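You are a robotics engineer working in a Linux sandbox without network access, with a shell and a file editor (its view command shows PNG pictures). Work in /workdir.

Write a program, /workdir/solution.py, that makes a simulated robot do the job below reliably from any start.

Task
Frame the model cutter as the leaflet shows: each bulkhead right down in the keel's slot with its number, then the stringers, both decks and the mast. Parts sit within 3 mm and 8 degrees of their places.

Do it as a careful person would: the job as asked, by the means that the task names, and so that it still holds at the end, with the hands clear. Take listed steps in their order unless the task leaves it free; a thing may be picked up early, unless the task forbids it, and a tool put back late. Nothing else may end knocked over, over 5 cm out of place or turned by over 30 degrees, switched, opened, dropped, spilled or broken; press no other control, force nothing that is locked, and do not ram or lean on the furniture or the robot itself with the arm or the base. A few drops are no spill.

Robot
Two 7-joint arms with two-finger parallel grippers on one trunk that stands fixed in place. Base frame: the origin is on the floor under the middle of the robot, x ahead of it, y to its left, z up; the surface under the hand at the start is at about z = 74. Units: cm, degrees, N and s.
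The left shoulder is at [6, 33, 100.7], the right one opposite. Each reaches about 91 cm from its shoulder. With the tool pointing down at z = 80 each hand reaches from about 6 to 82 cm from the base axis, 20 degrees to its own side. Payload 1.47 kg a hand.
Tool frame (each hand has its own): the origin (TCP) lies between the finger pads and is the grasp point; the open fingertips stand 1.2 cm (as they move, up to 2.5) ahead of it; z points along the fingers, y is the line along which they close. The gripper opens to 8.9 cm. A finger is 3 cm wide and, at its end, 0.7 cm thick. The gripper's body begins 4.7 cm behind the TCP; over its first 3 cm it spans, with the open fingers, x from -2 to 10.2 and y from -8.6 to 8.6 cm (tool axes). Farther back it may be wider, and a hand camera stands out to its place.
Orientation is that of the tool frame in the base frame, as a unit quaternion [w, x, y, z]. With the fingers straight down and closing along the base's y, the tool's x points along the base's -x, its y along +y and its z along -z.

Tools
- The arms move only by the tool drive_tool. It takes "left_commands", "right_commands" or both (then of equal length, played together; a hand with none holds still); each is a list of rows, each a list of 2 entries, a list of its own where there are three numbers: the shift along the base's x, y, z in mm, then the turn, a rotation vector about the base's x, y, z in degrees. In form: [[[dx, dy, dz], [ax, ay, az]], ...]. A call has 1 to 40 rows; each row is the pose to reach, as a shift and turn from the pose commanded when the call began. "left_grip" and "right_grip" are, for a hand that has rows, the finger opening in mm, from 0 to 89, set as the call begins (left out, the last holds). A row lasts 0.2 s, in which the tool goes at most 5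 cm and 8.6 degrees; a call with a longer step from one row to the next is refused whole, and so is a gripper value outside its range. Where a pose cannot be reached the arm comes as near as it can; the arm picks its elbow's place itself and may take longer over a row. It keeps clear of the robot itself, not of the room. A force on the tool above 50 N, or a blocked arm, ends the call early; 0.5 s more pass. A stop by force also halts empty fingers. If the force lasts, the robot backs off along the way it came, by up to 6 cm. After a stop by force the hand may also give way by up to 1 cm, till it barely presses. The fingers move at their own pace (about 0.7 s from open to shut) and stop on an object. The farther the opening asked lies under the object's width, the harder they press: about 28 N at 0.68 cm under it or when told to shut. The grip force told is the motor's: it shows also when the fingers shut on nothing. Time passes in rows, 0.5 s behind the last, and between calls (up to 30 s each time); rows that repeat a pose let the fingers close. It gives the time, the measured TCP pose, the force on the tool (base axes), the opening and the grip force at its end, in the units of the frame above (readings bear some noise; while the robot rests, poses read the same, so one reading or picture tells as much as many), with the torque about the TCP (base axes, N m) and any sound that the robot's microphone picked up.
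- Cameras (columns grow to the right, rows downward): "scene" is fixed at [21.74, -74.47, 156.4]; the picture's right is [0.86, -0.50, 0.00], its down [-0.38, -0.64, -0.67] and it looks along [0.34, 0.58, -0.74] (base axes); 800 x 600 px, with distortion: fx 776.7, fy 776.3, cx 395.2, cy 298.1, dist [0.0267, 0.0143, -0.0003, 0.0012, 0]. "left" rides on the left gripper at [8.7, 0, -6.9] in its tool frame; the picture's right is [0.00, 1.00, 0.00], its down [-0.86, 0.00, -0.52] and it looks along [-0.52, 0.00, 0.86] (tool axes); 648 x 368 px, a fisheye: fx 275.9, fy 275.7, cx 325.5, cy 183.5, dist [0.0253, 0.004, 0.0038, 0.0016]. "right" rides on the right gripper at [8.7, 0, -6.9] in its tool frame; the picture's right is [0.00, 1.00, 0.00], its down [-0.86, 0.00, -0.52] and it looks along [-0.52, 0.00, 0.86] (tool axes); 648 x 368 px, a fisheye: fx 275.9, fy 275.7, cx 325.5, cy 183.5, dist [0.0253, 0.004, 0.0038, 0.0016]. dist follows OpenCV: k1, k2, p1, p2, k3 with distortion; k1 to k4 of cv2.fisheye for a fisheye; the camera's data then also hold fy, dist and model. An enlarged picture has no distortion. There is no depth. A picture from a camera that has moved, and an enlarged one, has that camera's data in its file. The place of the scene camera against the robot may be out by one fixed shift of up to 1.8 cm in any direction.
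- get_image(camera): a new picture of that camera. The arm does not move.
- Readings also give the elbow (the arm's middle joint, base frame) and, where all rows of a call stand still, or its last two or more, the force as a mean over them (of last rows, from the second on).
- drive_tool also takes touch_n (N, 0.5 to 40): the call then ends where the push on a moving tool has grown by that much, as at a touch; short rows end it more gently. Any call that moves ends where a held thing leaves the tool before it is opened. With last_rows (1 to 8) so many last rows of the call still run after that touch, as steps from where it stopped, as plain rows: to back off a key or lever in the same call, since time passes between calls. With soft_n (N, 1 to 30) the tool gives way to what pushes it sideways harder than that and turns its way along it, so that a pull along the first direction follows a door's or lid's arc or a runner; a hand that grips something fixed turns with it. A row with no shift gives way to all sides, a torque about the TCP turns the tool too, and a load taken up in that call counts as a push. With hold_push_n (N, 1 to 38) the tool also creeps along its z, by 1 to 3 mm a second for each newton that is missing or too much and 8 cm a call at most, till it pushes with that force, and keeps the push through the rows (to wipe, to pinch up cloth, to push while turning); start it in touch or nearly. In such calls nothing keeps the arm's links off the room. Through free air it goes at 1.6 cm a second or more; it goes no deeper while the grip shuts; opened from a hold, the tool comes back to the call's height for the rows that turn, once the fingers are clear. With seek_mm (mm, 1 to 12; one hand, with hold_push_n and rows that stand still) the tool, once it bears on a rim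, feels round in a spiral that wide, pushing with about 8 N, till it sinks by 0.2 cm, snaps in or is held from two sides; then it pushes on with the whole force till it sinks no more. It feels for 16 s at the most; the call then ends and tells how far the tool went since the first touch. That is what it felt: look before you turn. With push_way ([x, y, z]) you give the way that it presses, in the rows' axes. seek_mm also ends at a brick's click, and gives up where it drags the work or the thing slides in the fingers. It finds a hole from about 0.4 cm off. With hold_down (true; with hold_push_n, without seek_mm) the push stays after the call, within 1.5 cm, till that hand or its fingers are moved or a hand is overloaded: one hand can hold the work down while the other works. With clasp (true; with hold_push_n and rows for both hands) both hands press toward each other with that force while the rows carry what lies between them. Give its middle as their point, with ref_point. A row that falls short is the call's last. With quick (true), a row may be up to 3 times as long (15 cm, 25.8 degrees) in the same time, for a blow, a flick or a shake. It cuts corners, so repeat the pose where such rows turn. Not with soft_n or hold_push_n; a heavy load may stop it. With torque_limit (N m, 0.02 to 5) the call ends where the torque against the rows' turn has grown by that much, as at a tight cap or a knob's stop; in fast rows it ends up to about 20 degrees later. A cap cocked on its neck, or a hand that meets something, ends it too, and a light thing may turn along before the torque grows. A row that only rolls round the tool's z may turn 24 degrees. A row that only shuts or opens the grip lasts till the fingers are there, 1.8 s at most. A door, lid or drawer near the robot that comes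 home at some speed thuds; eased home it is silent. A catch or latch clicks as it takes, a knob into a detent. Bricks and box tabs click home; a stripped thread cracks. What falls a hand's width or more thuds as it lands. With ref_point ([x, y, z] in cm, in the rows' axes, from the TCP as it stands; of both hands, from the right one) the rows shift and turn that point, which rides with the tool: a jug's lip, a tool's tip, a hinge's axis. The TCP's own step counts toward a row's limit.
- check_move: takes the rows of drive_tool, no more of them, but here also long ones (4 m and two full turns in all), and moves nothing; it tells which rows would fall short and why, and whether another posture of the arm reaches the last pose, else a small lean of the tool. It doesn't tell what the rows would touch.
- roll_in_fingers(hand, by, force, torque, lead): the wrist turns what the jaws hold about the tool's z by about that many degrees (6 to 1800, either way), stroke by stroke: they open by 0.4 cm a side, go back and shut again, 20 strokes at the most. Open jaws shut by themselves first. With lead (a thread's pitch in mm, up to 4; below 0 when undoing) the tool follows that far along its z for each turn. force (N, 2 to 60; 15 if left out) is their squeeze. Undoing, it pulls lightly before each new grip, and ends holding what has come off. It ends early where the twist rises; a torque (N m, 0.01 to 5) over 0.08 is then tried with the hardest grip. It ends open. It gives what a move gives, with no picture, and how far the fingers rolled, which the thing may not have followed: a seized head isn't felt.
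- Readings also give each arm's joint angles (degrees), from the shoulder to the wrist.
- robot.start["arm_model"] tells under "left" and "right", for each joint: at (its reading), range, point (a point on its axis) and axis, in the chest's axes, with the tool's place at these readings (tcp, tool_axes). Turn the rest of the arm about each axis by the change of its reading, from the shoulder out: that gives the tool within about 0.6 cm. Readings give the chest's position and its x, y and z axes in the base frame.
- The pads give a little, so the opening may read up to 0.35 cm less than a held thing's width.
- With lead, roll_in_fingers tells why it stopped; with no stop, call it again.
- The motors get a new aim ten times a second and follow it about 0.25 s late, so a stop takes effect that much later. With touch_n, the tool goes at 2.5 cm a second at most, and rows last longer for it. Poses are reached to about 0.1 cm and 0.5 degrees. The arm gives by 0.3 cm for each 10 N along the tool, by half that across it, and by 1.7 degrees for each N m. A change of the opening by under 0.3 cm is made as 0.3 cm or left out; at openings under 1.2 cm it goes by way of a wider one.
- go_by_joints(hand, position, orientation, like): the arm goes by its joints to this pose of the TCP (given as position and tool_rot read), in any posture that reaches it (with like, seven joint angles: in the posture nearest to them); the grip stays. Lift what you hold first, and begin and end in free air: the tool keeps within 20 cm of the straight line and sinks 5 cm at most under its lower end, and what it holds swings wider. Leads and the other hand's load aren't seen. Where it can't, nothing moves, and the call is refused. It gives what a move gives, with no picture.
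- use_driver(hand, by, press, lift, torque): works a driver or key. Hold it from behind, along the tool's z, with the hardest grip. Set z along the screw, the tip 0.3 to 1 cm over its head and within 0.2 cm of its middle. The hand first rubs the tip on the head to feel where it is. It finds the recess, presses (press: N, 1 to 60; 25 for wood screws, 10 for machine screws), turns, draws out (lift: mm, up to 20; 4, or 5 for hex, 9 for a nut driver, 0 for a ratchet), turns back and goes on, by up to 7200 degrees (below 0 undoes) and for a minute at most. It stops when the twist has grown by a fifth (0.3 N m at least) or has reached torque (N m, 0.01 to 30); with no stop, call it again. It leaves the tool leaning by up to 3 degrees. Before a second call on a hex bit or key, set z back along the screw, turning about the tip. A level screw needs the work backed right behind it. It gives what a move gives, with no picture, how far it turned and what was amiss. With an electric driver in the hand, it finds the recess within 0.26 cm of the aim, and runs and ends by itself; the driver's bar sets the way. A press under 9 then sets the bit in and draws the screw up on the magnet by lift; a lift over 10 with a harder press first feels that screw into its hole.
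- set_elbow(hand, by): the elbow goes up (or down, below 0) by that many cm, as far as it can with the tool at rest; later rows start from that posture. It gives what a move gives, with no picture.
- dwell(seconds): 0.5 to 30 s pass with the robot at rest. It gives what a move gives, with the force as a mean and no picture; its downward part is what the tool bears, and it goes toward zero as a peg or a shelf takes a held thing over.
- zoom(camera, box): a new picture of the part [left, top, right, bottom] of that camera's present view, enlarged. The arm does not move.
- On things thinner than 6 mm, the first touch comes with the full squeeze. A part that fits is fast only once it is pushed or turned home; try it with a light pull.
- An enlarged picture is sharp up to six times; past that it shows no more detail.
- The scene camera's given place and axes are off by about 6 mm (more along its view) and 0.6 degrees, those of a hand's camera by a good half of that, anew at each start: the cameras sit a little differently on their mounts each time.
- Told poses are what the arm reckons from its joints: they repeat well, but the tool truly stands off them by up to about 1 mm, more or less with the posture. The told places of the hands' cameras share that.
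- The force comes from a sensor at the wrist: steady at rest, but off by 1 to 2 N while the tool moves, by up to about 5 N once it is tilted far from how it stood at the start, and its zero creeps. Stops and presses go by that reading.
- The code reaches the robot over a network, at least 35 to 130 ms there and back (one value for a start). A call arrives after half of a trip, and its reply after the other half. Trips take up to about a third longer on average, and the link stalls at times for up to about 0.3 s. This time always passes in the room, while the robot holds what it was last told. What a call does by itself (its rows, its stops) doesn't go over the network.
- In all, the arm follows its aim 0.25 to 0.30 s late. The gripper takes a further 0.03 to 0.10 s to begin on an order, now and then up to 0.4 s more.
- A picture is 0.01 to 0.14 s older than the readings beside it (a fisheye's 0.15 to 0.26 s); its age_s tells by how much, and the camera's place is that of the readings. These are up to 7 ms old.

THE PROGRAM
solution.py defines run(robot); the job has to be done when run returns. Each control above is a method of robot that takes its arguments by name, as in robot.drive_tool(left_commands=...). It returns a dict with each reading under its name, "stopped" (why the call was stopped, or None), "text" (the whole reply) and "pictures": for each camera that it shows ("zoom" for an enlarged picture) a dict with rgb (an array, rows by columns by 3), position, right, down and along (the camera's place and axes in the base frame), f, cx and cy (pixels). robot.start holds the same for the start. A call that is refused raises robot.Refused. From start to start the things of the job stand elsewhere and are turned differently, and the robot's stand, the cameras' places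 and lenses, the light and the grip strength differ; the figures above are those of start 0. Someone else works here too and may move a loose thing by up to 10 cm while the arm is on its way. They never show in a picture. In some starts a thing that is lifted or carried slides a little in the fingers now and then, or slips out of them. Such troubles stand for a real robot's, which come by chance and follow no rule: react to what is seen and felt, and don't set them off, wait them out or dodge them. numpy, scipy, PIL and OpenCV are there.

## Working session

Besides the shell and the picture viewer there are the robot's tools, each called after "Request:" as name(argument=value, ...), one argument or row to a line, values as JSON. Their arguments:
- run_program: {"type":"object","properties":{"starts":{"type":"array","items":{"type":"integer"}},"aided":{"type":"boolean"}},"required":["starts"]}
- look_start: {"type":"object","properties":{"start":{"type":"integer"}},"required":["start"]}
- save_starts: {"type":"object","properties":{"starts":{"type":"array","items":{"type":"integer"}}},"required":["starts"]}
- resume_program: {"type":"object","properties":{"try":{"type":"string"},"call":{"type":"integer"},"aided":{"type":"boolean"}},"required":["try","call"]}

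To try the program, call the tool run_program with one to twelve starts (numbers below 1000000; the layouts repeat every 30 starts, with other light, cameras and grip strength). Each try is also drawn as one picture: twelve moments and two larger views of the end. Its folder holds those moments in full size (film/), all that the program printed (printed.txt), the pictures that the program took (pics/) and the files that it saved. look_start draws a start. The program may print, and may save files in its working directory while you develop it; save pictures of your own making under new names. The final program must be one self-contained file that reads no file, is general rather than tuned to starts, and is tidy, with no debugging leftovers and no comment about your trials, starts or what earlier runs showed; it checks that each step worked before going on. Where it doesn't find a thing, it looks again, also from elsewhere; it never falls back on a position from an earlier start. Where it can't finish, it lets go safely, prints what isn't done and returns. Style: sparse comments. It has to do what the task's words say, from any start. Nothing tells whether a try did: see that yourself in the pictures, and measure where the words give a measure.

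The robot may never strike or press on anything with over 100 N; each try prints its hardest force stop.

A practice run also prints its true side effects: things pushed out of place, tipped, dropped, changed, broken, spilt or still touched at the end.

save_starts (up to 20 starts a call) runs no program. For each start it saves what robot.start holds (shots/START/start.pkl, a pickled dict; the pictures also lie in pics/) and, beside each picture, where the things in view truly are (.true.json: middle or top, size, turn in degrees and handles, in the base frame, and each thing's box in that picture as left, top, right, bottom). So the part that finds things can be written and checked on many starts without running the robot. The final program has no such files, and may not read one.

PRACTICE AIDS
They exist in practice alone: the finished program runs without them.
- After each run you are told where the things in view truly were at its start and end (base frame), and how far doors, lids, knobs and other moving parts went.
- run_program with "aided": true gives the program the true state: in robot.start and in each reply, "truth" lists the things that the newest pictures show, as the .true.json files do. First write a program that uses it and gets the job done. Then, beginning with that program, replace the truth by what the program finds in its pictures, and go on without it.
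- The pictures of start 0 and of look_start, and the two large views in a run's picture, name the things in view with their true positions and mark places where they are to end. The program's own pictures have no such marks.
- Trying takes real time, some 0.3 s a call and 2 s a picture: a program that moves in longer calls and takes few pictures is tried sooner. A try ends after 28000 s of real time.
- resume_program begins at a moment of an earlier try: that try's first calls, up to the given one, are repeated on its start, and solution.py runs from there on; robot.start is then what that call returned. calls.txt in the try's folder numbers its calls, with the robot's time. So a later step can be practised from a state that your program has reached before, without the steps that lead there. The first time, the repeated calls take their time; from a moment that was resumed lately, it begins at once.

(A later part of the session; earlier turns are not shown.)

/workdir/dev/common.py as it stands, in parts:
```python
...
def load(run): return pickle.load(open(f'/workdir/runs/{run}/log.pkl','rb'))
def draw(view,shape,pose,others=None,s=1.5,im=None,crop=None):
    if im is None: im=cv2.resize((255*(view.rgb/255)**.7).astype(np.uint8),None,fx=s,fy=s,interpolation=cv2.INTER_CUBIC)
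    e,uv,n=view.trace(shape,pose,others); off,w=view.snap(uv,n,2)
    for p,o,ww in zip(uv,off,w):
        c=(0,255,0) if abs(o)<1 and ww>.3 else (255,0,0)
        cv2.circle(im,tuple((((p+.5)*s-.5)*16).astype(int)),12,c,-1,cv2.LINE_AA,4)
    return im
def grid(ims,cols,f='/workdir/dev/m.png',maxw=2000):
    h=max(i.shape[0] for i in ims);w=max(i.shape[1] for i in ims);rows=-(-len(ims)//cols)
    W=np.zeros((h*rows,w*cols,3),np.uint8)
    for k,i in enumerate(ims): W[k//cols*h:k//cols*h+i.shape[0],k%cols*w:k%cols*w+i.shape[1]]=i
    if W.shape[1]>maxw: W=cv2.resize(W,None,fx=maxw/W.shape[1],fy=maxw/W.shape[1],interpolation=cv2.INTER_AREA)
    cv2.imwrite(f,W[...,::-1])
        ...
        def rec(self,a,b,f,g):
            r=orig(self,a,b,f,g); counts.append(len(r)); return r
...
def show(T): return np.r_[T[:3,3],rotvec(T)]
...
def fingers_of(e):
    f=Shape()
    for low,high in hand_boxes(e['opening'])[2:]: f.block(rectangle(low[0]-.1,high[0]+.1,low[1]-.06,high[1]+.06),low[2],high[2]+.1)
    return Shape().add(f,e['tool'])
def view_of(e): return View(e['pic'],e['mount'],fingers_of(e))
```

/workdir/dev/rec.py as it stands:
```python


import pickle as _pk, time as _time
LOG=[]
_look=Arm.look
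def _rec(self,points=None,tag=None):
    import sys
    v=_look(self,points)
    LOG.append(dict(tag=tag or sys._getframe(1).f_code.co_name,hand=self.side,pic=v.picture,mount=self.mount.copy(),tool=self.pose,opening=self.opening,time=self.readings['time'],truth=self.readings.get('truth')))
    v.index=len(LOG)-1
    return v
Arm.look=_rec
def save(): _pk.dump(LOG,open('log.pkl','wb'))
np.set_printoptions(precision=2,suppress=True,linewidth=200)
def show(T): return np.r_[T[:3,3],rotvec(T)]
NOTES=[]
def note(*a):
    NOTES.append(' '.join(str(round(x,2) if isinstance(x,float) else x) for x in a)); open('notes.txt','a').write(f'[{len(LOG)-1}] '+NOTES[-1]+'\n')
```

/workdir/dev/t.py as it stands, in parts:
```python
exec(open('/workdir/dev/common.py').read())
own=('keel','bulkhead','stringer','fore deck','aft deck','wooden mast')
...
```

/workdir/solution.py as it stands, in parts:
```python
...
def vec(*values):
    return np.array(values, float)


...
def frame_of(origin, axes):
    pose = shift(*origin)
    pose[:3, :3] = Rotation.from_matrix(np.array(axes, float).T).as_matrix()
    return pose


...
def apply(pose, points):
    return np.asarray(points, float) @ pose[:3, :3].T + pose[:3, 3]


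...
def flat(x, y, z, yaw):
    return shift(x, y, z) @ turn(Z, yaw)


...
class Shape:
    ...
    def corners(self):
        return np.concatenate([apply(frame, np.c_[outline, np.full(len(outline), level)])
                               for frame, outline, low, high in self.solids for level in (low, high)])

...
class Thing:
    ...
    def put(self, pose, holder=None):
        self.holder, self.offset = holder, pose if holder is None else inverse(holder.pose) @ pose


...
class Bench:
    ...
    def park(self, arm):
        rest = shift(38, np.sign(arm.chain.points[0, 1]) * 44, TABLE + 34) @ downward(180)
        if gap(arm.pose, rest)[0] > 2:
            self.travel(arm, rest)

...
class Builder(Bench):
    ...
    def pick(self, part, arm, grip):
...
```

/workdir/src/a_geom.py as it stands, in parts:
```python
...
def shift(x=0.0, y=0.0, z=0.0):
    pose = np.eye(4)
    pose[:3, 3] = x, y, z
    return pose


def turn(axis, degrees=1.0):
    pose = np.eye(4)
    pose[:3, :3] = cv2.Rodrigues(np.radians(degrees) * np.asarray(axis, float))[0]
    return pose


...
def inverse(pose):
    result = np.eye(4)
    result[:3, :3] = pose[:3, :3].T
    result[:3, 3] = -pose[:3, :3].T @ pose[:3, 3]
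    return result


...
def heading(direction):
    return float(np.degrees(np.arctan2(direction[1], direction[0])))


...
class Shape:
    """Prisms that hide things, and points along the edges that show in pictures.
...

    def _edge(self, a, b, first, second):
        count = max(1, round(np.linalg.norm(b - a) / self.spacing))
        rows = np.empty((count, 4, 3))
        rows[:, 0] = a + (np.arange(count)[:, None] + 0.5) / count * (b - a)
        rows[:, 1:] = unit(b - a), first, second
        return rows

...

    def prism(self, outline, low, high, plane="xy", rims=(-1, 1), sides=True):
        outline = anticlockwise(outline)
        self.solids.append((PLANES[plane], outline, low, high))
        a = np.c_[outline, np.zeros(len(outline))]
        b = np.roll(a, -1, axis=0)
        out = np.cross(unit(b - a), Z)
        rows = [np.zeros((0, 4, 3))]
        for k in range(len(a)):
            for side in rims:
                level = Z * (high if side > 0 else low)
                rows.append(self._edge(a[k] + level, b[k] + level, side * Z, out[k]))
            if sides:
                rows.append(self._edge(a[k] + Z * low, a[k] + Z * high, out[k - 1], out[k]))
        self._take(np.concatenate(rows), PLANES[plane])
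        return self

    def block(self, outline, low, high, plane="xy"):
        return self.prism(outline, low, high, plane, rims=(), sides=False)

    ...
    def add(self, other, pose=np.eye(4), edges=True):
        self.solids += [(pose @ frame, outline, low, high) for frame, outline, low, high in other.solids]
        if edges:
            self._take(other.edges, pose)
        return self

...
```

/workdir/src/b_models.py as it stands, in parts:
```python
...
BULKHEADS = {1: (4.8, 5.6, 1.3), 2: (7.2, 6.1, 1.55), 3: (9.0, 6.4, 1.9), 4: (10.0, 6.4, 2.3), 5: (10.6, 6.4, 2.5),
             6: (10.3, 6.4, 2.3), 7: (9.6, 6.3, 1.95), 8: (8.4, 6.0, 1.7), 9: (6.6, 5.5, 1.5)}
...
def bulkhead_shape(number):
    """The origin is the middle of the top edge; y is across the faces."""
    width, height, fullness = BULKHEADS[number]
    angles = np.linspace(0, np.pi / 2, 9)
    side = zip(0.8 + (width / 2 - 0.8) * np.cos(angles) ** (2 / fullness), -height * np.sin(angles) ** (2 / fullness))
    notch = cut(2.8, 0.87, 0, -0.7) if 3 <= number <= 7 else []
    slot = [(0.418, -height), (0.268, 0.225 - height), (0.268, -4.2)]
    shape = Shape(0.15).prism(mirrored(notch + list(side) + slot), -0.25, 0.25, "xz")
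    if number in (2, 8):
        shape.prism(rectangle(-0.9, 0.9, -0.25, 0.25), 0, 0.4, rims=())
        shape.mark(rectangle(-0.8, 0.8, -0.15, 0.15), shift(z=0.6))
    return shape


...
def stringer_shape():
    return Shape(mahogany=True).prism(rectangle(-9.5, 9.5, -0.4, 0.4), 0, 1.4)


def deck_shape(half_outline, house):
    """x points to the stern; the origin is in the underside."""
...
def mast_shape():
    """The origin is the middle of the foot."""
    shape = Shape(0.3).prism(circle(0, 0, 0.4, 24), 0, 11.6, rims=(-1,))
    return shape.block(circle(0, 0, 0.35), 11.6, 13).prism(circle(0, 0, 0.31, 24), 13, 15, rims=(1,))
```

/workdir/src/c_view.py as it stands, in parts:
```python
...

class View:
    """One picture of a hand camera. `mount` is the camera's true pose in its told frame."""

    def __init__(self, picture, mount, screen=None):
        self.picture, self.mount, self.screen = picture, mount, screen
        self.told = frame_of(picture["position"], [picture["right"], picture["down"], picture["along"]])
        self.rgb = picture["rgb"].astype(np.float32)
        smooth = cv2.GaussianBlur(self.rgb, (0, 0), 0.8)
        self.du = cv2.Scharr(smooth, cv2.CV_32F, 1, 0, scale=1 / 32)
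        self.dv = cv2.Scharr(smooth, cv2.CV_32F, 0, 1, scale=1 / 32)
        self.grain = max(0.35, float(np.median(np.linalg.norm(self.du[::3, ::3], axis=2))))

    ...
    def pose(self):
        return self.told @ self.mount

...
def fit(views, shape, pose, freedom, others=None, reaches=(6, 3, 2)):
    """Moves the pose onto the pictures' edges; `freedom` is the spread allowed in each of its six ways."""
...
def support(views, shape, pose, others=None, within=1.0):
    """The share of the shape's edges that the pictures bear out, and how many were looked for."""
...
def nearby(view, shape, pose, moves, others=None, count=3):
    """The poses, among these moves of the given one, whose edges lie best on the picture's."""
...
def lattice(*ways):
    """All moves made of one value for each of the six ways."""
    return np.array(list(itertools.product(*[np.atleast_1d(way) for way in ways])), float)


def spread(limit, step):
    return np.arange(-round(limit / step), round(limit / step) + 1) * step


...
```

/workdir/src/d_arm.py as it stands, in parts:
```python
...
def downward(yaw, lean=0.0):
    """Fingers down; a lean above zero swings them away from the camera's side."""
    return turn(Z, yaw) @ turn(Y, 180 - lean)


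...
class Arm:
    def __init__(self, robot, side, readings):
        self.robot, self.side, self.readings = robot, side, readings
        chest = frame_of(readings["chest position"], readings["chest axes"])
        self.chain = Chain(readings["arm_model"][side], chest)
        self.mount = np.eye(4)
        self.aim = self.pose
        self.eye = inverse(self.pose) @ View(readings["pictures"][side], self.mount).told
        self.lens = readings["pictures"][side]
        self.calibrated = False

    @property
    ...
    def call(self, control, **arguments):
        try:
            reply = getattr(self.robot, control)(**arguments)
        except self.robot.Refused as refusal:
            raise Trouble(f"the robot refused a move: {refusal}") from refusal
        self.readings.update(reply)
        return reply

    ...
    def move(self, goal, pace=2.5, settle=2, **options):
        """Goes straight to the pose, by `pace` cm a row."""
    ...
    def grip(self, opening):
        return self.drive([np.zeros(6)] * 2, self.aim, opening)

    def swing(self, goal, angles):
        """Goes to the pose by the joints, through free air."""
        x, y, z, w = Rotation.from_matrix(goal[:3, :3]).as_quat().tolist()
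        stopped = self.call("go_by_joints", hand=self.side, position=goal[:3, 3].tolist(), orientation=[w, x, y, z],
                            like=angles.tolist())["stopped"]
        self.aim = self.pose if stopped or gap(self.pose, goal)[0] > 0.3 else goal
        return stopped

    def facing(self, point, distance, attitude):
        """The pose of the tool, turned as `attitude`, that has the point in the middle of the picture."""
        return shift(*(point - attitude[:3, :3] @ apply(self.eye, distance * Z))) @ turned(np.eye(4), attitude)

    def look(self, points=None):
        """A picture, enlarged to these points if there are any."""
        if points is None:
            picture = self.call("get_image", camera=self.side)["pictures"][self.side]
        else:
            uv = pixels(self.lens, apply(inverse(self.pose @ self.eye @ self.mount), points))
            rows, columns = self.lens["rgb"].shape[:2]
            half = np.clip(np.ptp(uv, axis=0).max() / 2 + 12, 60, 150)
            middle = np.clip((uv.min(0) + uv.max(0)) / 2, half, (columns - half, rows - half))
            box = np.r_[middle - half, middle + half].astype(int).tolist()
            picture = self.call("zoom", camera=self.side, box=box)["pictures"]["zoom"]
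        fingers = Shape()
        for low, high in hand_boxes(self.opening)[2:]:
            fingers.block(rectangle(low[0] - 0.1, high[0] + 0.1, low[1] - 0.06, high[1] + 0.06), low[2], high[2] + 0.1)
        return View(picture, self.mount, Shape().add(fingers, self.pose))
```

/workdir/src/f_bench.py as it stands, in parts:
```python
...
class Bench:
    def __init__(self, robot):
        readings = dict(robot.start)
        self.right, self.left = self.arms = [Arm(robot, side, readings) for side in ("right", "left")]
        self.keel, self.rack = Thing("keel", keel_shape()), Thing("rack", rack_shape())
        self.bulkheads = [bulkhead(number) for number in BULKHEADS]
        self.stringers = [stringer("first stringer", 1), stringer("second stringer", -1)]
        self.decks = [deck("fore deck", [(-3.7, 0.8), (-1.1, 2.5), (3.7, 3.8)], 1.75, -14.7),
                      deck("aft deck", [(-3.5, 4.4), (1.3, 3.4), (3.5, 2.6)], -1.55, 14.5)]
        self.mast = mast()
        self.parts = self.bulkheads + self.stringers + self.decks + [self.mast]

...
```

```bash
cd /workdir && tail -n +131 runs/010_start16/notes.txt | grep -E '^\[' | grep -vE 'down (4|3)\.' | cut -c1-135 | grep -v 'finger_force\|tool.s z' ; cat > dev/sv.py <<'E'
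exec(open('/workdir/dev/common.py').read())
L=load(sys.argv[1]); cols=int(sys.argv[2]); ims=[]
class R: pass
shapes={f'bulkhead {n}':bulkhead_shape(n) for n in BULKHEADS}
shapes.update({'first stringer':stringer_shape(),'second stringer':stringer_shape(),'mast':mast_shape()})
for i in sys.argv[3:]:
    raw=i.endswith('r'); e=L[int(i.rstrip('r'))]; v=view_of(e)
    im=(255*(v.rgb/255)**.7).astype(np.uint8)
    if not raw and 'part' in e and e['name'] in shapes: im=draw(v,shapes[e['name']],e['part'],s=1,im=im)
    cv2.putText(im,i,(5,20),0,.7,(0,255,255),2); ims.append(im)
grid(ims,cols)
E
python dev/sv.py 010_start16 3 45 50 51 55 60 61
```

```text
[63] sight bulkhead 6 0.84 [ 0.   -0.02  0.01  0.1   0.08 -0.03] 0.39 [ 0.05 -0.06  0.87  0.4   0.37 -0.06]
[64] sight bulkhead 6 0.89 [-0.01 -0.01  0.    0.03  0.02 -0.02] 0.66 [ 0.02 -0.02 -0.42  0.29  0.54  0.  ]
[65] sight bulkhead 6 0.89 [ 0.01 -0.01 -0.    0.03  0.01  0.02] 0.87 [ 0.02  0.03 -0.44 -0.08 -0.84 -0.08]
[65]  down 2.8 [-0.03 -0.02  2.84  0.42 -0.14 -0.26] [-0.4  0.2  0.3] None None
[65]  down 2.4 [-0.04 -0.06  2.4   0.42 -0.14 -0.26] [ 0.  -0.2 -0.1] None None
[65]  down 2.0 [-0.02 -0.05  1.99  0.42 -0.14 -0.26] [0.1 0.1 0.2] None None
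[65]  down 1.6 [-0.02 -0.03  1.61  0.42 -0.14 -0.26] [-0.1  0.1  0. ] None None
[65]  down 1.2 [-0.   -0.07  1.18  0.42 -0.14 -0.26] [0.1 0.  0.3] None None
[65]  down 0.8 [-0.01 -0.06  0.85  0.42 -0.14 -0.26] [-0.1  0.3  0.3] None None
[65]  down 0.4 [-0.03 -0.06  0.43  0.42 -0.14 -0.26] [0.  0.4 0.1] None None
[65]  down 0.0 [-0.   -0.05 -0.    0.42 -0.14 -0.26] [0.  0.4 0. ] None None
[65]  down -0.2 [-0.01 -0.05 -0.01  0.42 -0.14 -0.26] [-1.5 -0.3  4.3] None None
[65]  down -0.4 [-0.02 -0.05 -0.02  0.42 -0.25 -0.26] [-3.3 -0.9  8.3] None None
[65] 
[66] locate bulkhead 6 0.94 [-0.03  0.03 -0.    0.37 -0.01 -0.25]
[66] plan bulkhead 7 right 0.0 [ -0.    0.    0.6   0.  180.    0. ] [  8.    0.    9.2   0.    0.  -90. ]
[67] locate bulkhead 7 0.97 [-0.01  0.07  0.   -0.17 -0.05  0.01]
[67] grip None 0.48 [ 0.01  0.04  0.06 -0.09 -0.03 -0.08] [ 0.3 -0.9  0. ]
[68] sight bulkhead 7 0.94 [-0.02  0.06  0.02  0.   -0.   -0.02] 0.78 [ 0.06 -0.05  0.1   0.03 -0.5  -0.05]
[69] sight bulkhead 7 0.97 [ 0.02 -0.05  0.01 -0.   -0.   -0.01] 0.99 [ 0.02  0.02 -0.11 -0.    0.48 -0.  ]
[70] sight bulkhead 7 0.97 [ 0.01  0.04 -0.01 -0.    0.01 -0.  ] 0.99 [ 0.05 -0.01  0.05  0.01  0.01 -0.02]
[70]  down 2.7 [-0.04 -0.    2.68  0.28 -0.33  0.45] [-0.1 -0.2  0.4] None None
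[70]  down 2.3 [-0.04  0.01  2.29  0.28 -0.33  0.45] [0.  0.  0.5] None None
[70]  down 1.9 [-0.04  0.01  1.87  0.28 -0.33  0.45] [0.2 0.  0.2] None None
[70]  down 1.5 [-0.01  0.02  1.55  0.05 -0.21  0.45] [0.1 2.1 0.3] None None
[70]  down 1.1 [-0.03  0.    1.08  0.28 -0.33  0.45] [0.  1.1 0.3] None None
[70]  down 0.7 [-0.01  0.    0.64  0.28 -0.33  0.45] [-0.1  0.1  0.4] None None
[70]  down 0.3 [-0.   -0.02  0.31  0.28 -0.33  0.45] [-0.1  0.   0.3] None None
[70]  down 0.0 [-0.03 -0.   -0.01  0.28 -0.33  0.45] [0.1 0.  0.4] None None
[70]  down -0.2 [-0.04 -0.   -0.02  0.28 -0.33  0.45] [-1.5 -0.3  4.4] None None
[70]  down -0.4 [-0.05 -0.01 -0.03  0.27 -0.44  0.45] [-3.5 -0.8  8.7] None None
[71] locate bulkhead 7 0.96 [-0.01 -0.01 -0.   -0.01  0.03  0.25]
[71] plan bulkhead 8 right 2.4 [   1.02    0.      0.91   -0.   -156.     -0.  ] [ 12.    0.    9.2   0.    0.  -90. ]
[72] locate bulkhead 8 0.94 [-0.01  0.1   0.   -0.01 -0.    0.07]
[72] grip None 0.48 [ 0.    0.01 -0.01 -0.19 -0.09  0.02] [ 0.8 -0.7  0.9]
[73] sight bulkhead 8 0.99 [-0.03 -0.01  0.01  0.    0.01  0.06] 0.47 [-0.24 -0.06  0.7   0.3   0.23  0.06]
[74] sight bulkhead 8 0.99 [-0.01 -0.05 -0.01 -0.02  0.    0.03] 0.59 [ 0.1   0.01 -0.12 -0.04  0.83  0.06]
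[75] sight bulkhead 8 0.99 [ 0.01  0.06  0.03  0.05  0.01 -0.04] 0.9 [ 0.11 -0.03 -0.25 -0.02  0.45  0.08]
[75]  down 2.8 [-0.12  0.01  2.84 -0.19  0.18 -0.14] [ 1.6 -0.2 -0.4] None None
[75]  down 2.4 [-0.06 -0.03  2.41 -0.22 -0.29 -0.25] [ 0.3  0.2 -0.1] None None
[75]  down 2.0 [-0.08 -0.01  1.99 -0.22 -0.29 -0.25] [ 0.2  0.1 -0.2] None None
[75]  down 1.6 [-0.05 -0.04  1.64 -0.22 -0.29 -0.25] [ 0.1  0.1 -0.2] None None
[75]  down 1.2 [-0.11 -0.01  1.24 -0.22 -0.17 -0.25] [1.3 0.1 0.1] None None
[75]  down 0.8 [-0.12 -0.02  0.78 -0.22 -0.17 -0.25] [ 1.9 -0.4 -0.3] None None
[75]  down 0.4 [-0.11 -0.03  0.46 -0.33  0.07 -0.23] [ 2.8 -0.4  0.4] None None
[75]  down 0.0 [-0.1  -0.02  0.08 -0.33  0.07 -0.23] [ 2.9 -0.3  0.9] None None
[75]  down -0.2 [-0.13 -0.04 -0.16 -0.22 -0.17 -0.25] [1.7 0.3 0. ] None None
[75]  down -0.4 [-0.08 -0.01 -0.32 -0.22  0.07 -0.25] [ 2.6 -0.2  1.2] None None
[75] width: 0.48
[76] locate bulkhead 8 0.95 [ 0.   -0.03 -0.    0.    0.01 -0.25]
[76] plan bulkhead 9 right 0.0 [ -0.    0.    0.6   0.  180.    0. ] [ 16.    0.    9.2   0.    0.  -90. ]
[77] locate bulkhead 9 0.95 [-0.    0.09  0.   -0.12 -0.02 -0.26]
[77] grip None 0.48 [-0.03 -0.01 -0.02 -0.12 -0.3  -0.2 ] [ 0.  -0.7 -0.1]
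[78] sight bulkhead 9 0.96 [ 0.01 -0.02  0.01 -0.03  0.02 -0.08] 0.23 [ 0.01 -0.02  1.7   0.04  0.09 -0.02]
[79] sight bulkhead 9 0.97 [-0.01  0.01 -0.02  0.    0.01  0.02] 0.31 [-0.01  0.    1.44  0.    0.37 -0.  ]
[80] sight bulkhead 9 0.96 [-0.   -0.    0.    0.02 -0.01  0.01] 0.24 [ 0.04 -0.    1.85  0.07  0.72 -0.  ]
[80]  down 2.7 [-0.01  0.04  2.75  0.31  0.41 -0.07] [-0.3 -0.1  0.2] None None
[80]  down 2.3 [ 0.05 -0.    2.3   0.31  0.41 -0.07] [0.  0.1 0.2] None None
[80]  down 1.9 [ 0.06 -0.02  1.93  0.31  0.41 -0.07] [-0.2 -0.3  0.4] None None
[80]  down 1.5 [ 0.02  0.03  1.55  0.31  0.41 -0.07] [ 0.  -0.2  0.3] None None
[80]  down 1.1 [-0.    0.02  1.1   0.31  0.41 -0.07] [-0.1  0.2  0.3] None None
[80]  down 0.7 [-0.04  0.03  0.67  0.31  0.41 -0.07] [-0.1  0.   0.2] None None
[80]  down 0.3 [-0.02  0.01  0.34  0.31  0.41 -0.07] [ 0.3 -0.1  0.2] None None
[80]  down 0.0 [-0.04  0.04 -0.    0.31  0.41 -0.07] [-0.1  0.   0.3] None None
[80]  down -0.2 [ 0.03 -0.   -0.2   0.31  0.41 -0.07] [-0.3  0.1  0.8] None None
[80]  down -0.4 [ 0.02  0.01 -0.41  0.31  0.41 -0.07] [ 0.  -0.3  0.6] None None
[80] width: 0.48
[81] locate bulkhead 9 0.91 [-0.01 -0.02  0.    0.05 -0.02 -0.19]
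[81] plan first stringer right 0.5 [  2.    0.    2.7   0.  180.    0. ] [0.  2.8 8.5 0.  0.  0. ]
[82] locate first stringer 1.0 [-0.22 -0.13 -0.    0.    0.01  0.01]
[82] grip None 0.8 [-0.02  0.06 -0.04  0.12  0.22 -0.1 ] [ 0.1 -1.   0.2]
[83] sight first stringer 0.77 [ 0.02 -0.03 -0.07 -0.17 -0.07  0.  ] 0.78 [ 0.    0.09 -0.19 -0.08 -0.84  0.11]
[84] sight first stringer 0.71 [ 0.03 -0.01 -0.01 -0.02 -0.03  0.01] 0.97 [-0.01  0.02  0.19 -0.02  1.24 -0.08]
[85] sight first stringer 0.68 [-0.02  0.   -0.03 -0.04 -0.02  0.05] 0.83 [-0.   -0.01 -0.25  0.    1.4  -0.01]
[85]  down 0.9 [-0.04  0.09  1.15  0.17 -0.06  0.06] [-0.3 -0.7  2.7] None None
[85]  down 0.5 [-0.05  0.14  1.08  0.16 -0.38  0.23] [ 1.4 -1.1  9.8] None None
[85]  down 0.1 [-0.07  0.23  0.83  0.08 -0.62  0.23] [ 0.9 -2.2 20.7] None None
[86] locate first stringer 0.16 [-0.11 -0.6  -0.   -0.    0.01  3.06]
[86] plan second stringer right 0.5 [  2.    0.    2.7   0.  180.    0. ] [ 0.  -2.8  8.5  0.   0.   0. ]
[87] locate second stringer 0.38 [-1.01 -0.73 -0.    0.    0.   -0.27]
```

View /workdir/dev/m.png

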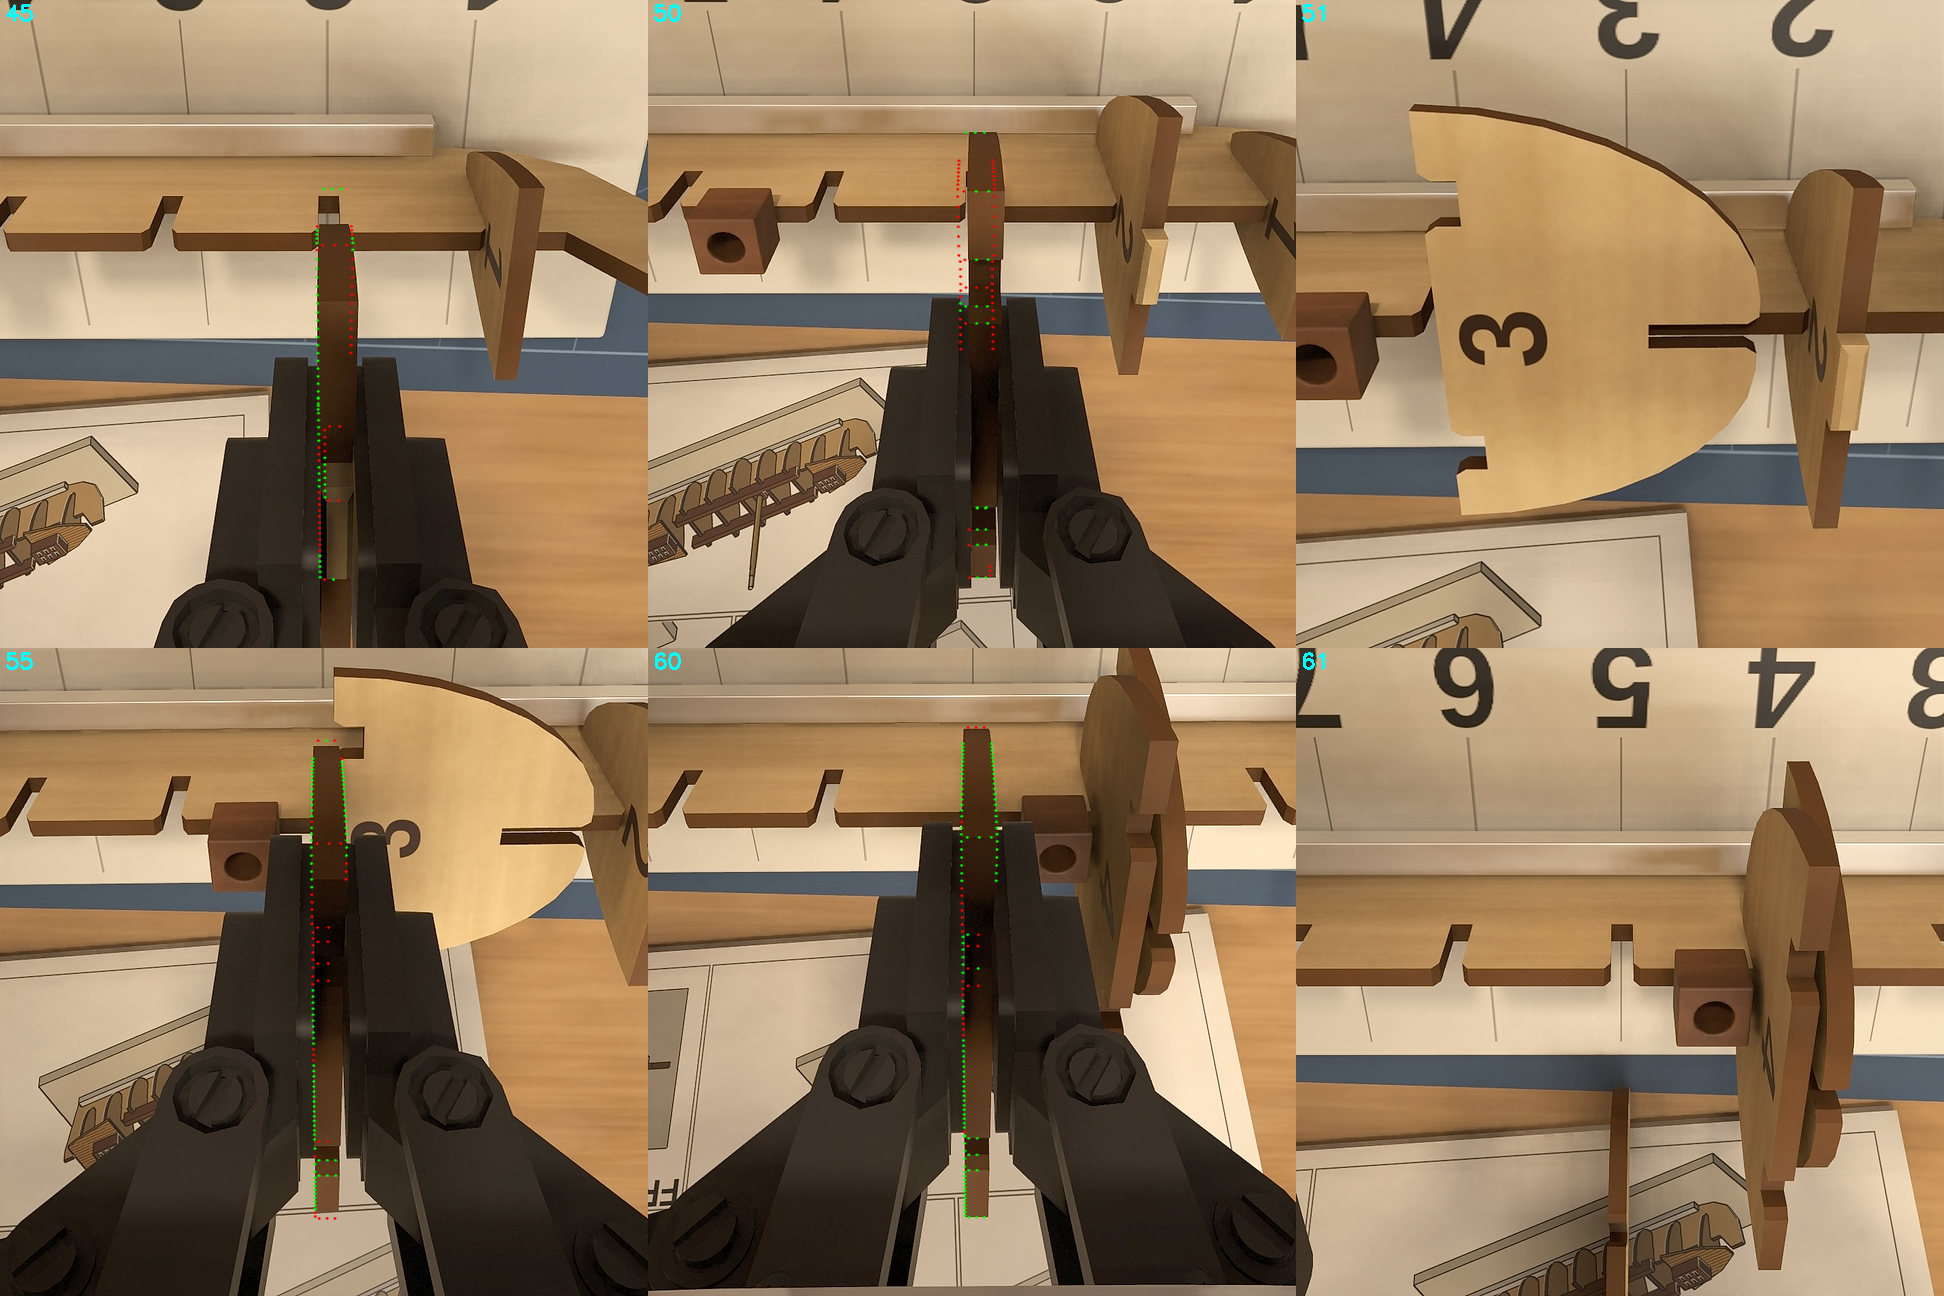

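```bash
cd /workdir && python - <<'E'
p='src/a_geom.py'; s=open(p).read()
s=s.replace('''    def _edge(self, a, b, first, second):
        count = max(1, round(np.linalg.norm(b - a) / self.spacing))''','''    def _edge(self, a, b, first, second, weight=1):
        count = max(1, round(weight * np.linalg.norm(b - a) / self.spacing))''')
s=s.replace('rims=(-1, 1), sides=True):','rims=(-1, 1), sides=1):')
s=s.replace('out[k - 1], out[k]))','out[k - 1], out[k], sides))')
s=s.replace('sides=False','sides=0')
open(p,'w').write(s)
p='src/b_models.py'; s=open(p).read()
s=s.replace('sides=False','sides=0')
s=s.replace('+ slot), -0.25, 0.25, "xz")','+ slot), -0.25, 0.25, "xz", sides=3)')
open(p,'w').write(s)
E
cat > dev/t.py <<'E'
exec(open('/workdir/dev/common.py').read())
L=load('010_start16'); ims=[]
G={4:shift(2.6,0,.6)@turn(X,180),5:shift(2.6,0,.6)@turn(X,180),8:shift(1.02,0,.91)@turn(Y,-156)}
for i,e in enumerate(L):
    if e['tag']!='sight' or 'bulk' not in e['name']: continue
    n=int(e['name'][-1]); v=view_of(e); g=G.get(n,shift(z=.6)@turn(Y,180))
    held=Shape().add(bulkhead_shape(n),inverse(g)); tool=e['tool']; t0=time.time()
    down=inverse(tool)[:3,:3]@-Z
    t1=nearby(v,held,tool,lattice(0,spread(.3,.02),0,0,0,0),None,1)[0]
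    moves=[np.r_[s*down+x*X,0,0,0] for s in np.arange(-.3,2,.04) for x in spread(.12,.06)]
    R=[]
    for gs in nearby(v,held,t1,moves,None,4):
        p=fit([v],held,gs,(.1,.05,.2,.3,1,.3),None,(4,2,2)); R.append((support([v],held,p)[0],p))
    R.sort(key=first_item,reverse=True)
    print(i,n,[(round(s,2),round(show(inverse(tool)@p)[2],2)) for s,p in R],show(inverse(tool)@R[0][1]).round(2),round(time.time()-t0,2))
    if i%5==0:
        im=draw(v,held,R[0][1],s=1)[:,200:460]; ims.append(im)
grid(ims,9)
E
python dev/t.py | sed 's/np.float64//g'
```

```text
38 1 [((0.83), (-0.05)), ((0.8), (-0.03)), ((0.77), (-0.19)), ((0.7), (0.25))] [ 0.06  0.11 -0.05  0.03 -0.12  0.01] 0.1
39 1 [((0.79), (-0.02)), ((0.75), (-0.11)), ((0.71), (0.2)), ((0.61), (0.62))] [-0.02  0.1  -0.02  0.    0.23  0.02] 0.09
40 1 [((0.82), (-0.07)), ((0.8), (-0.06)), ((0.75), (0.19)), ((0.73), (-0.31))] [ 0.05  0.1  -0.07  0.04 -0.15 -0.07] 0.09
43 2 [((0.96), (-0.04)), ((0.96), (-0.03)), ((0.82), (0.22)), ((0.72), (-0.3))] [ 0.06  0.07 -0.04  0.02 -0.15  0.01] 0.1
44 2 [((0.88), (-0.04)), ((0.83), (0.28)), ((0.74), (-0.11)), ((0.55), (0.44))] [ 0.1   0.09 -0.04  0.03 -0.14 -0.03] 0.1
45 2 [((0.86), (-0.01)), ((0.84), (0.3)), ((0.76), (-0.09)), ((0.57), (0.4))] [ 0.1   0.11 -0.01  0.03 -0.12 -0.07] 0.11
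48 3 [((0.8), (-0.01)), ((0.58), (0.12)), ((0.51), (0.27)), ((0.44), (0.71))] [ 0.11  0.13 -0.01  0.    0.01 -0.03] 0.12
49 3 [((0.81), (-0.02)), ((0.52), (0.12)), ((0.51), (0.39)), ((0.42), (0.71))] [ 0.11  0.12 -0.02  0.   -0.   -0.01] 0.13
50 3 [((0.8), (-0.01)), ((0.79), (-0.01)), ((0.48), (0.27)), ((0.39), (0.42))] [ 0.11  0.1  -0.01 -0.    0.01  0.05] 0.12
53 4 [((0.58), (0.33)), ((0.56), (0.68)), ((0.55), (0.32)), ((0.53), (0.58))] [-0.    0.09  0.33  0.02  0.16  0.04] 0.13
54 4 [((0.57), (0.66)), ((0.55), (0.37)), ((0.52), (0.5)), ((0.48), (0.38))] [-0.1   0.09  0.66 -0.02  0.04  0.06] 0.12
55 4 [((0.53), (0.59)), ((0.5), (0.29)), ((0.49), (0.38)), ((0.47), (0.55))] [ 0.02  0.09  0.59 -0.02  0.15  0.06] 0.11
58 5 [((0.77), (-0.1)), ((0.75), (-0.03)), ((0.61), (-0.29)), ((0.53), (0.3))] [-0.05  0.09 -0.1   0.02  0.4   0.03] 0.13
59 5 [((0.8), (-0.06)), ((0.79), (-0.07)), ((0.57), (0.32)), ((0.47), (0.17))] [-0.07  0.1  -0.06  0.02  0.37  0.01] 0.13
60 5 [((0.78), (-0.04)), ((0.7), (-0.1)), ((0.59), (0.31)), ((0.58), (0.23))] [-0.13  0.11 -0.04 -0.    0.15  0.04] 0.11
63 6 [((0.87), (-0.01)), ((0.65), (0.16)), ((0.47), (0.39)), ((0.45), (0.66))] [ 0.13 -0.08 -0.01  0.    0.42  0.05] 0.12
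64 6 [((0.85), (-0.02)), ((0.84), (-0.03)), ((0.7), (0.1)), ((0.5), (0.25))] [ 0.1  -0.11 -0.02  0.01  0.29  0.06] 0.13
65 6 [((0.88), (-0.01)), ((0.84), (0.05)), ((0.5), (0.52)), ((0.45), (0.4))] [ 0.1  -0.08 -0.01  0.02  0.31  0.04] 0.13
68 7 [((0.82), (-0.04)), ((0.55), (0.09)), ((0.53), (0.25)), ((0.51), (0.4))] [ 0.12 -0.09 -0.04  0.01  0.01  0.02] 0.12
69 7 [((0.96), (-0.08)), ((0.95), (-0.07)), ((0.52), (0.13)), ((0.4), (0.78))] [ 0.08 -0.07 -0.08  0.02  0.02 -0.  ] 0.12
70 7 [((0.93), (-0.02)), ((0.88), (-0.04)), ((0.56), (0.1)), ((0.42), (0.86))] [ 0.12 -0.08 -0.02  0.01 -0.04 -0.01] 0.12
73 8 [((0.93), (0.05)), ((0.77), (0.5)), ((0.76), (-0.18)), ((0.54), (1.03))] [ 0.12 -0.1   0.05 -0.02  0.03  0.04] 0.09
74 8 [((0.91), (0.03)), ((0.74), (-0.21)), ((0.67), (0.48)), ((0.6), (0.7))] [ 0.13 -0.08  0.03 -0.05  0.11  0.09] 0.09
75 8 [((0.9), (0.46)), ((0.89), (0.03)), ((0.87), (0.23)), ((0.85), (-0.24))] [-0.05 -0.1   0.46 -0.02  0.11  0.01] 0.09
78 9 [((0.78), (-0.02)), ((0.78), (-0.03)), ((0.62), (0.31)), ((0.6), (0.35))] [ 0.14 -0.1  -0.02 -0.01  0.25  0.1 ] 0.08
79 9 [((0.78), (0.03)), ((0.67), (0.1)), ((0.62), (-0.05)), ((0.48), (0.46))] [ 0.14 -0.1   0.03 -0.    0.3   0.03] 0.08
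80 9 [((0.87), (0.07)), ((0.73), (0.12)), ((0.59), (0.28)), ((0.48), (0.52))] [ 0.09 -0.09  0.07  0.    0.41 -0.01] 0.08
```

View /workdir/dev/m.png

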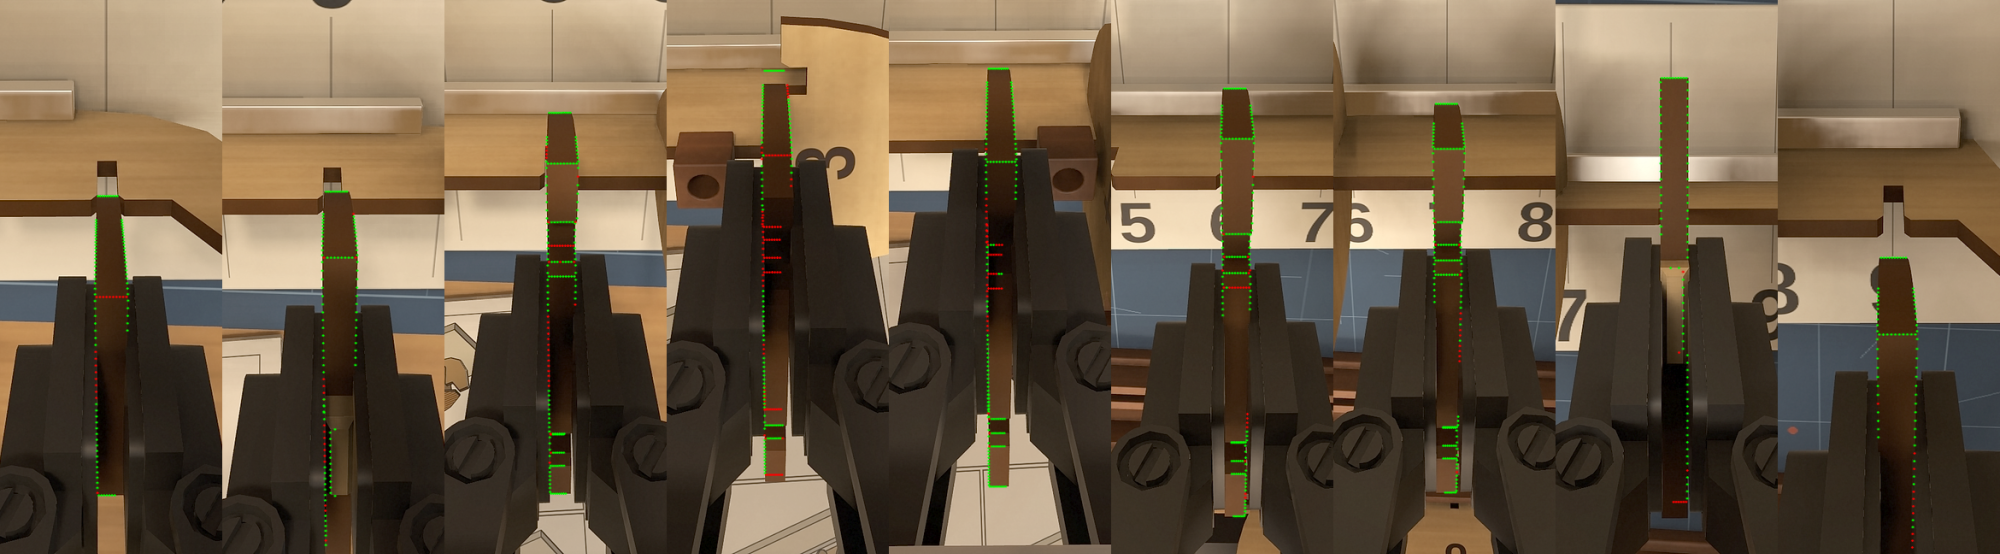

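```bash
cd /workdir && cat > dev/t.py <<'E'
exec(open('/workdir/dev/common.py').read())
L=load('010_start16')
for i in (37,38,40,45,50,60,62,63,65,70,75,80):
    e=L[i]; v=view_of(e); p=e['pic']
    print(i,show(inverse(e['tool'])@v.told),show(inverse(e['tool'])@v.pose)[:3],round(heading(e['tool'][:3,0])),p['f'],p['cx'],p['cy'],show(e['mount']).round(2))
print({k:v for k,v in L[40]['pic'].items() if k!='rgb'})
E
python dev/t.py
```

```text
37 [  8.585   0.008  -6.942 -24.37  -24.488  87.53 ] [ 8.799 -0.118 -7.155] -92 1431.2 337.7 420.6 [-0.13 -0.07 -0.29 -0.08  0.24  0.16]
38 [  8.661   0.1    -6.946 -24.458 -24.488  87.575] [ 8.875 -0.025 -7.159] -178 726.4 330.4 253.9 [-0.13 -0.07 -0.29 -0.08  0.24  0.16]
40 [  8.637   0.08   -6.962 -24.482 -24.404  87.625] [ 8.851 -0.046 -7.175] -178 769.2 322.1 232.9 [-0.13 -0.07 -0.29 -0.08  0.24  0.16]
45 [  8.658   0.096  -6.937 -24.355 -24.398  87.629] [ 8.872 -0.03  -7.15 ] -178 770.4 328.9 266.6 [-0.13 -0.07 -0.29 -0.08  0.24  0.16]
50 [  8.643   0.095  -6.946 -24.452 -24.464  87.665] [ 8.858 -0.031 -7.159] -177 660.4 330.1 220.0 [-0.13 -0.07 -0.29 -0.08  0.24  0.16]
60 [  8.641   0.093  -6.952 -24.457 -24.431  87.569] [ 8.855 -0.033 -7.165] -178 705.7 323.8 91.1 [-0.13 -0.07 -0.29 -0.08  0.24  0.16]
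62 [  8.583  -0.027  -6.97  -24.445 -24.478  87.619] [ 8.798 -0.153 -7.183] -92 840.6 329.4 411.7 [-0.13 -0.07 -0.29 -0.08  0.24  0.16]
63 [  8.691  -0.083  -6.953 -24.284 -24.336  87.613] [ 8.904 -0.209 -7.167] 3 594.4 329.8 236.0 [-0.13 -0.07 -0.29 -0.08  0.24  0.16]
65 [  8.671  -0.082  -6.937 -24.363 -24.473  87.575] [ 8.885 -0.207 -7.15 ] 3 655.6 339.5 230.7 [-0.13 -0.07 -0.29 -0.08  0.24  0.16]
70 [  8.724  -0.091  -6.94  -24.36  -24.449  87.516] [ 8.938 -0.217 -7.153] 2 643.8 327.0 215.8 [-0.13 -0.07 -0.29 -0.08  0.24  0.16]
75 [  8.7    -0.101  -6.967 -24.337 -24.424  87.642] [ 8.914 -0.226 -7.181] 3 730.1 332.4 191.9 [-0.13 -0.07 -0.29 -0.08  0.24  0.16]
80 [  8.664  -0.109  -6.941 -24.357 -24.373  87.583] [ 8.878 -0.235 -7.154] 2 891.1 329.5 329.5 [-0.13 -0.07 -0.29 -0.08  0.24  0.16]
{'position': array([42.36, -1.02, 94.67]), 'right': array([-0.037,  0.999,  0.001]), 'down': array([0.848, 0.031, 0.53 ]), 'along': array([ 0.529,  0.021, -0.848]), 'f': 769.2, 'cx': 322.1, 'cy': 232.9, 'age_s': 0.23}
```

```bash
cd /workdir && python - <<'E'
p='src/c_view.py'; s=open(p).read()
old=s[s.index("class View:"):s.index("        self.rgb = picture")]
new='''def camera_frame(picture):
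    return frame_of(picture["position"], [picture["right"], picture["down"], picture["along"]])


class View:
    """One picture of a hand camera. `mount` is the camera's true pose in its told frame."""

    def __init__(self, picture, told, mount, screen):
        self.picture, self.told, self.mount, self.screen = picture, told, mount, screen
'''
s=s.replace(old,new)
open(p,'w').write(s)
p='src/d_arm.py'; s=open(p).read()
s=s.replace('''        self.eye = inverse(self.pose) @ View(readings["pictures"][side], self.mount).told
        self.lens = readings["pictures"][side]
''','''        self.lens = readings["pictures"][side]
        self.eye = inverse(self.pose) @ camera_frame(self.lens)
''')
s=s.replace('''        return View(picture, self.mount, Shape().add(fingers, self.pose))''','''        told = camera_frame(picture)
        told[:3, 3] += self.pose[:3, 3] - (told @ inverse(self.eye))[:3, 3]
        return View(picture, told, self.mount, Shape().add(fingers, self.pose))''')
open(p,'w').write(s)
p='dev/rec.py'; s=open(p).read()
s=s.replace("pic=v.picture,","pic=v.picture,told=v.told,")
open(p,'w').write(s)
p='dev/common.py'; s=open(p).read()
s=s.replace("View(e['pic'],e['mount'],fingers_of(e))","View(e['pic'],e.get('told',camera_frame(e['pic'])),e['mount'],fingers_of(e))")
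open(p,'w').write(s)
E
cat > dev/e7.py <<'E'
def goto(arm,T):
    x,y,z,w=Rotation.from_matrix(T[:3,:3]).as_quat().tolist()
    r=arm.call('go_by_joints',hand=arm.side,position=T[:3,3].tolist(),orientation=[w,x,y,z]); arm.aim=arm.pose; arm.move(T); note(r['stopped'],show(inverse(T)@arm.pose))
def run(robot):
    b=Builder(robot); R,Lf=b.right,b.left
    T={t['name']:t for t in robot.start['truth']['things']} if isinstance(robot.start['truth'],dict) else {t['name']:t for t in robot.start['truth']}
    try:
        for part,name,arm,other,sg in ((b.decks[0],'pointed fore deck',Lf,R,-1),(b.decks[1],'blunt aft deck',R,Lf,1)):
            t=T[name]; part.put(flat(*t['centre'][:2],74,t['yaw']))
            b.park(other)
            g=min(part.grips[:10:5],key=lambda g:(part.pose@g.tool)[0,0]); G=part.pose@g.tool
            arm.calibrated=True; b.pick(part,arm,g)
            arm.move(shift(z=25)@G)
            H=shift(48,-sg*12,108)@turn(X,sg*60)@downward(0)
            goto(arm,H)
            p=apply(part.pose,(0,0,0))
            C=other.facing(p,20,turn(X,-sg*100)@downward(90*sg)@turn(Z,0))
            goto(other,C)
            v=other.look(apply(part.pose,part.shape.corners())); LOG[-1].update(part=part.pose,name=part.name)
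            goto(arm,shift(48,-sg*10,108)@downward(0)); arm.look()
            v=other.look(apply(arm.pose,[(0,0,-12),(0,0,4)])); LOG[-1].update(hand2=arm.pose,op2=arm.opening)
            arm.move(shift(48,-sg*10,108)@downward(-90*sg))
            v=other.look(apply(arm.pose,[(0,0,-12),(0,0,4)])); LOG[-1].update(hand2=arm.pose,op2=arm.opening)
            v=other.look(); LOG[-1].update(hand2=arm.pose,op2=arm.opening)
            goto(other,shift(38,sg*44,108)@downward(0))
            goto(arm,shift(z=25)@G); arm.move(shift(z=2)@G); arm.move(G,pace=.3,touch_n=4); arm.grip(8.9); part.put(part.pose); arm.move(shift(z=25)@G)
        goto(R,shift(48,-10,108)@downward(-90)); goto(Lf,Lf.facing(vec(48,-10,112),22,turn(X,-100)@downward(90)))
        for op in (8.9,2.0,0):
            R.grip(op); Lf.look(apply(R.pose,[(0,0,-12),(0,0,4)])); LOG[-1].update(hand2=R.pose,op2=R.opening)
    finally: save()
E
cat src/*.py dev/rec.py dev/e7.py > solution.py
```

```text
(no output)
```

Request:
run_program(
  starts=[0],
  aided=true,
)

```text
start 0: the program crashed; ended at 9 s after 6 calls; force stops 0; side effects: none; picture: runs/011_start0/film.png
truly, at the start (base frame, cm): cutter keel middle [56.5, -9.3, 78.6], turned -95.0 degrees; number one bulkhead middle [32.6, -10.3, 77.6], turned -97.0 degrees; number two bulkhead middle [42.1, -11.4, 78.1], turned -97.0 degrees; number three bulkhead middle [38.7, 0.9, 78.0], turned -97.0 degrees; number four bulkhead middle [36.0, -22.5, 78.0], turned -97.0 degrees; number five bulkhead middle [40.8, -23.1, 78.0], turned -97.0 degrees; number six bulkhead middle [34.0, 1.5, 78.0], turned -97.0 degrees; number seven bulkhead middle [43.5, 0.3, 77.9], turned -97.0 degrees; number eight bulkhead middle [31.2, -22.0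, 78.1], turned -97.0 degrees; number nine bulkhead middle [37.4, -10.8, 77.5], turned -97.0 degrees; stringer middle [49.3, 19.6, 74.7], turned -17.0 degrees; stringer middle [73.3, -37.1, 74.7], turned -24.0 degrees; pointed fore deck middle [33.3, 14.0, 74.9], turned -19.0 degrees; blunt aft deck middle [42.2, -39.5, 74.9], turned -123.0 degrees; wooden mast middle [39.9, -30.2, 82.3], turned 83.0 degrees; bulkhead rack middle [37.2, -12.3, 75.7], turned -97.0 degrees
truly, at the end (base frame, cm): cutter keel middle [56.5, -9.3, 78.6], turned -95.0 degrees; number one bulkhead middle [32.6, -10.3, 77.6], turned -97.0 degrees; number two bulkhead middle [42.1, -11.4, 78.1], turned -97.0 degrees; number three bulkhead middle [38.7, 0.9, 78.0], turned -97.0 degrees; number four bulkhead middle [36.0, -22.5, 78.0], turned -97.0 degrees; number five bulkhead middle [40.8, -23.1, 78.0], turned -97.0 degrees; number six bulkhead middle [34.0, 1.5, 78.0], turned -97.0 degrees; number seven bulkhead middle [43.5, 0.3, 77.9], turned -97.0 degrees; number eight bulkhead middle [31.2, -22.0, 78.1], turned -97.0 degrees; number nine bulkhead middle [37.4, -10.8, 77.5], turned -97.0 degrees; stringer middle [49.3, 19.6, 74.7], turned -17.0 degrees; stringer middle [73.3, -37.1, 74.7], turned -24.0 degrees; pointed fore deck middle [33.3, 14.0, 74.9], turned -19.0 degrees; blunt aft deck middle [42.2, -39.5, 74.9], turned -123.0 degrees; wooden mast middle [39.9, -30.2, 82.3], turned 83.0 degrees; mast middle [44.4, 29.8, 80.5], turned -90.0 degrees
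Traceback (most recent call last):
  File "solution.py", line 1172, in run
    arm.calibrated=True; b.pick(part,arm,g)
                         ~~~~~~^^^^^^^^^^^^
  File "solution.py", line 1092, in pick
    raise Trouble(f"the {part.name} is not where it was")
<run_path>.Trouble: the fore deck is not where it was
```

```bash
cd /workdir && cat runs/011_start0/notes.txt; cat > dev/t.py <<'E'
exec(open('/workdir/dev/common.py').read())
L=load('011_start0'); v=view_of(L[0])
s=deck_shape([(-3.7, 0.8), (-1.1, 2.5), (3.7, 3.8)], 1.75)
grid([draw(v,s,flat(33.3,14,74,-19),s=1)],1)
E
python dev/t.py
```

```text
[0] locate fore deck 0.53 [-0.28  0.2   0.01  0.04 -0.21  0.17]
```

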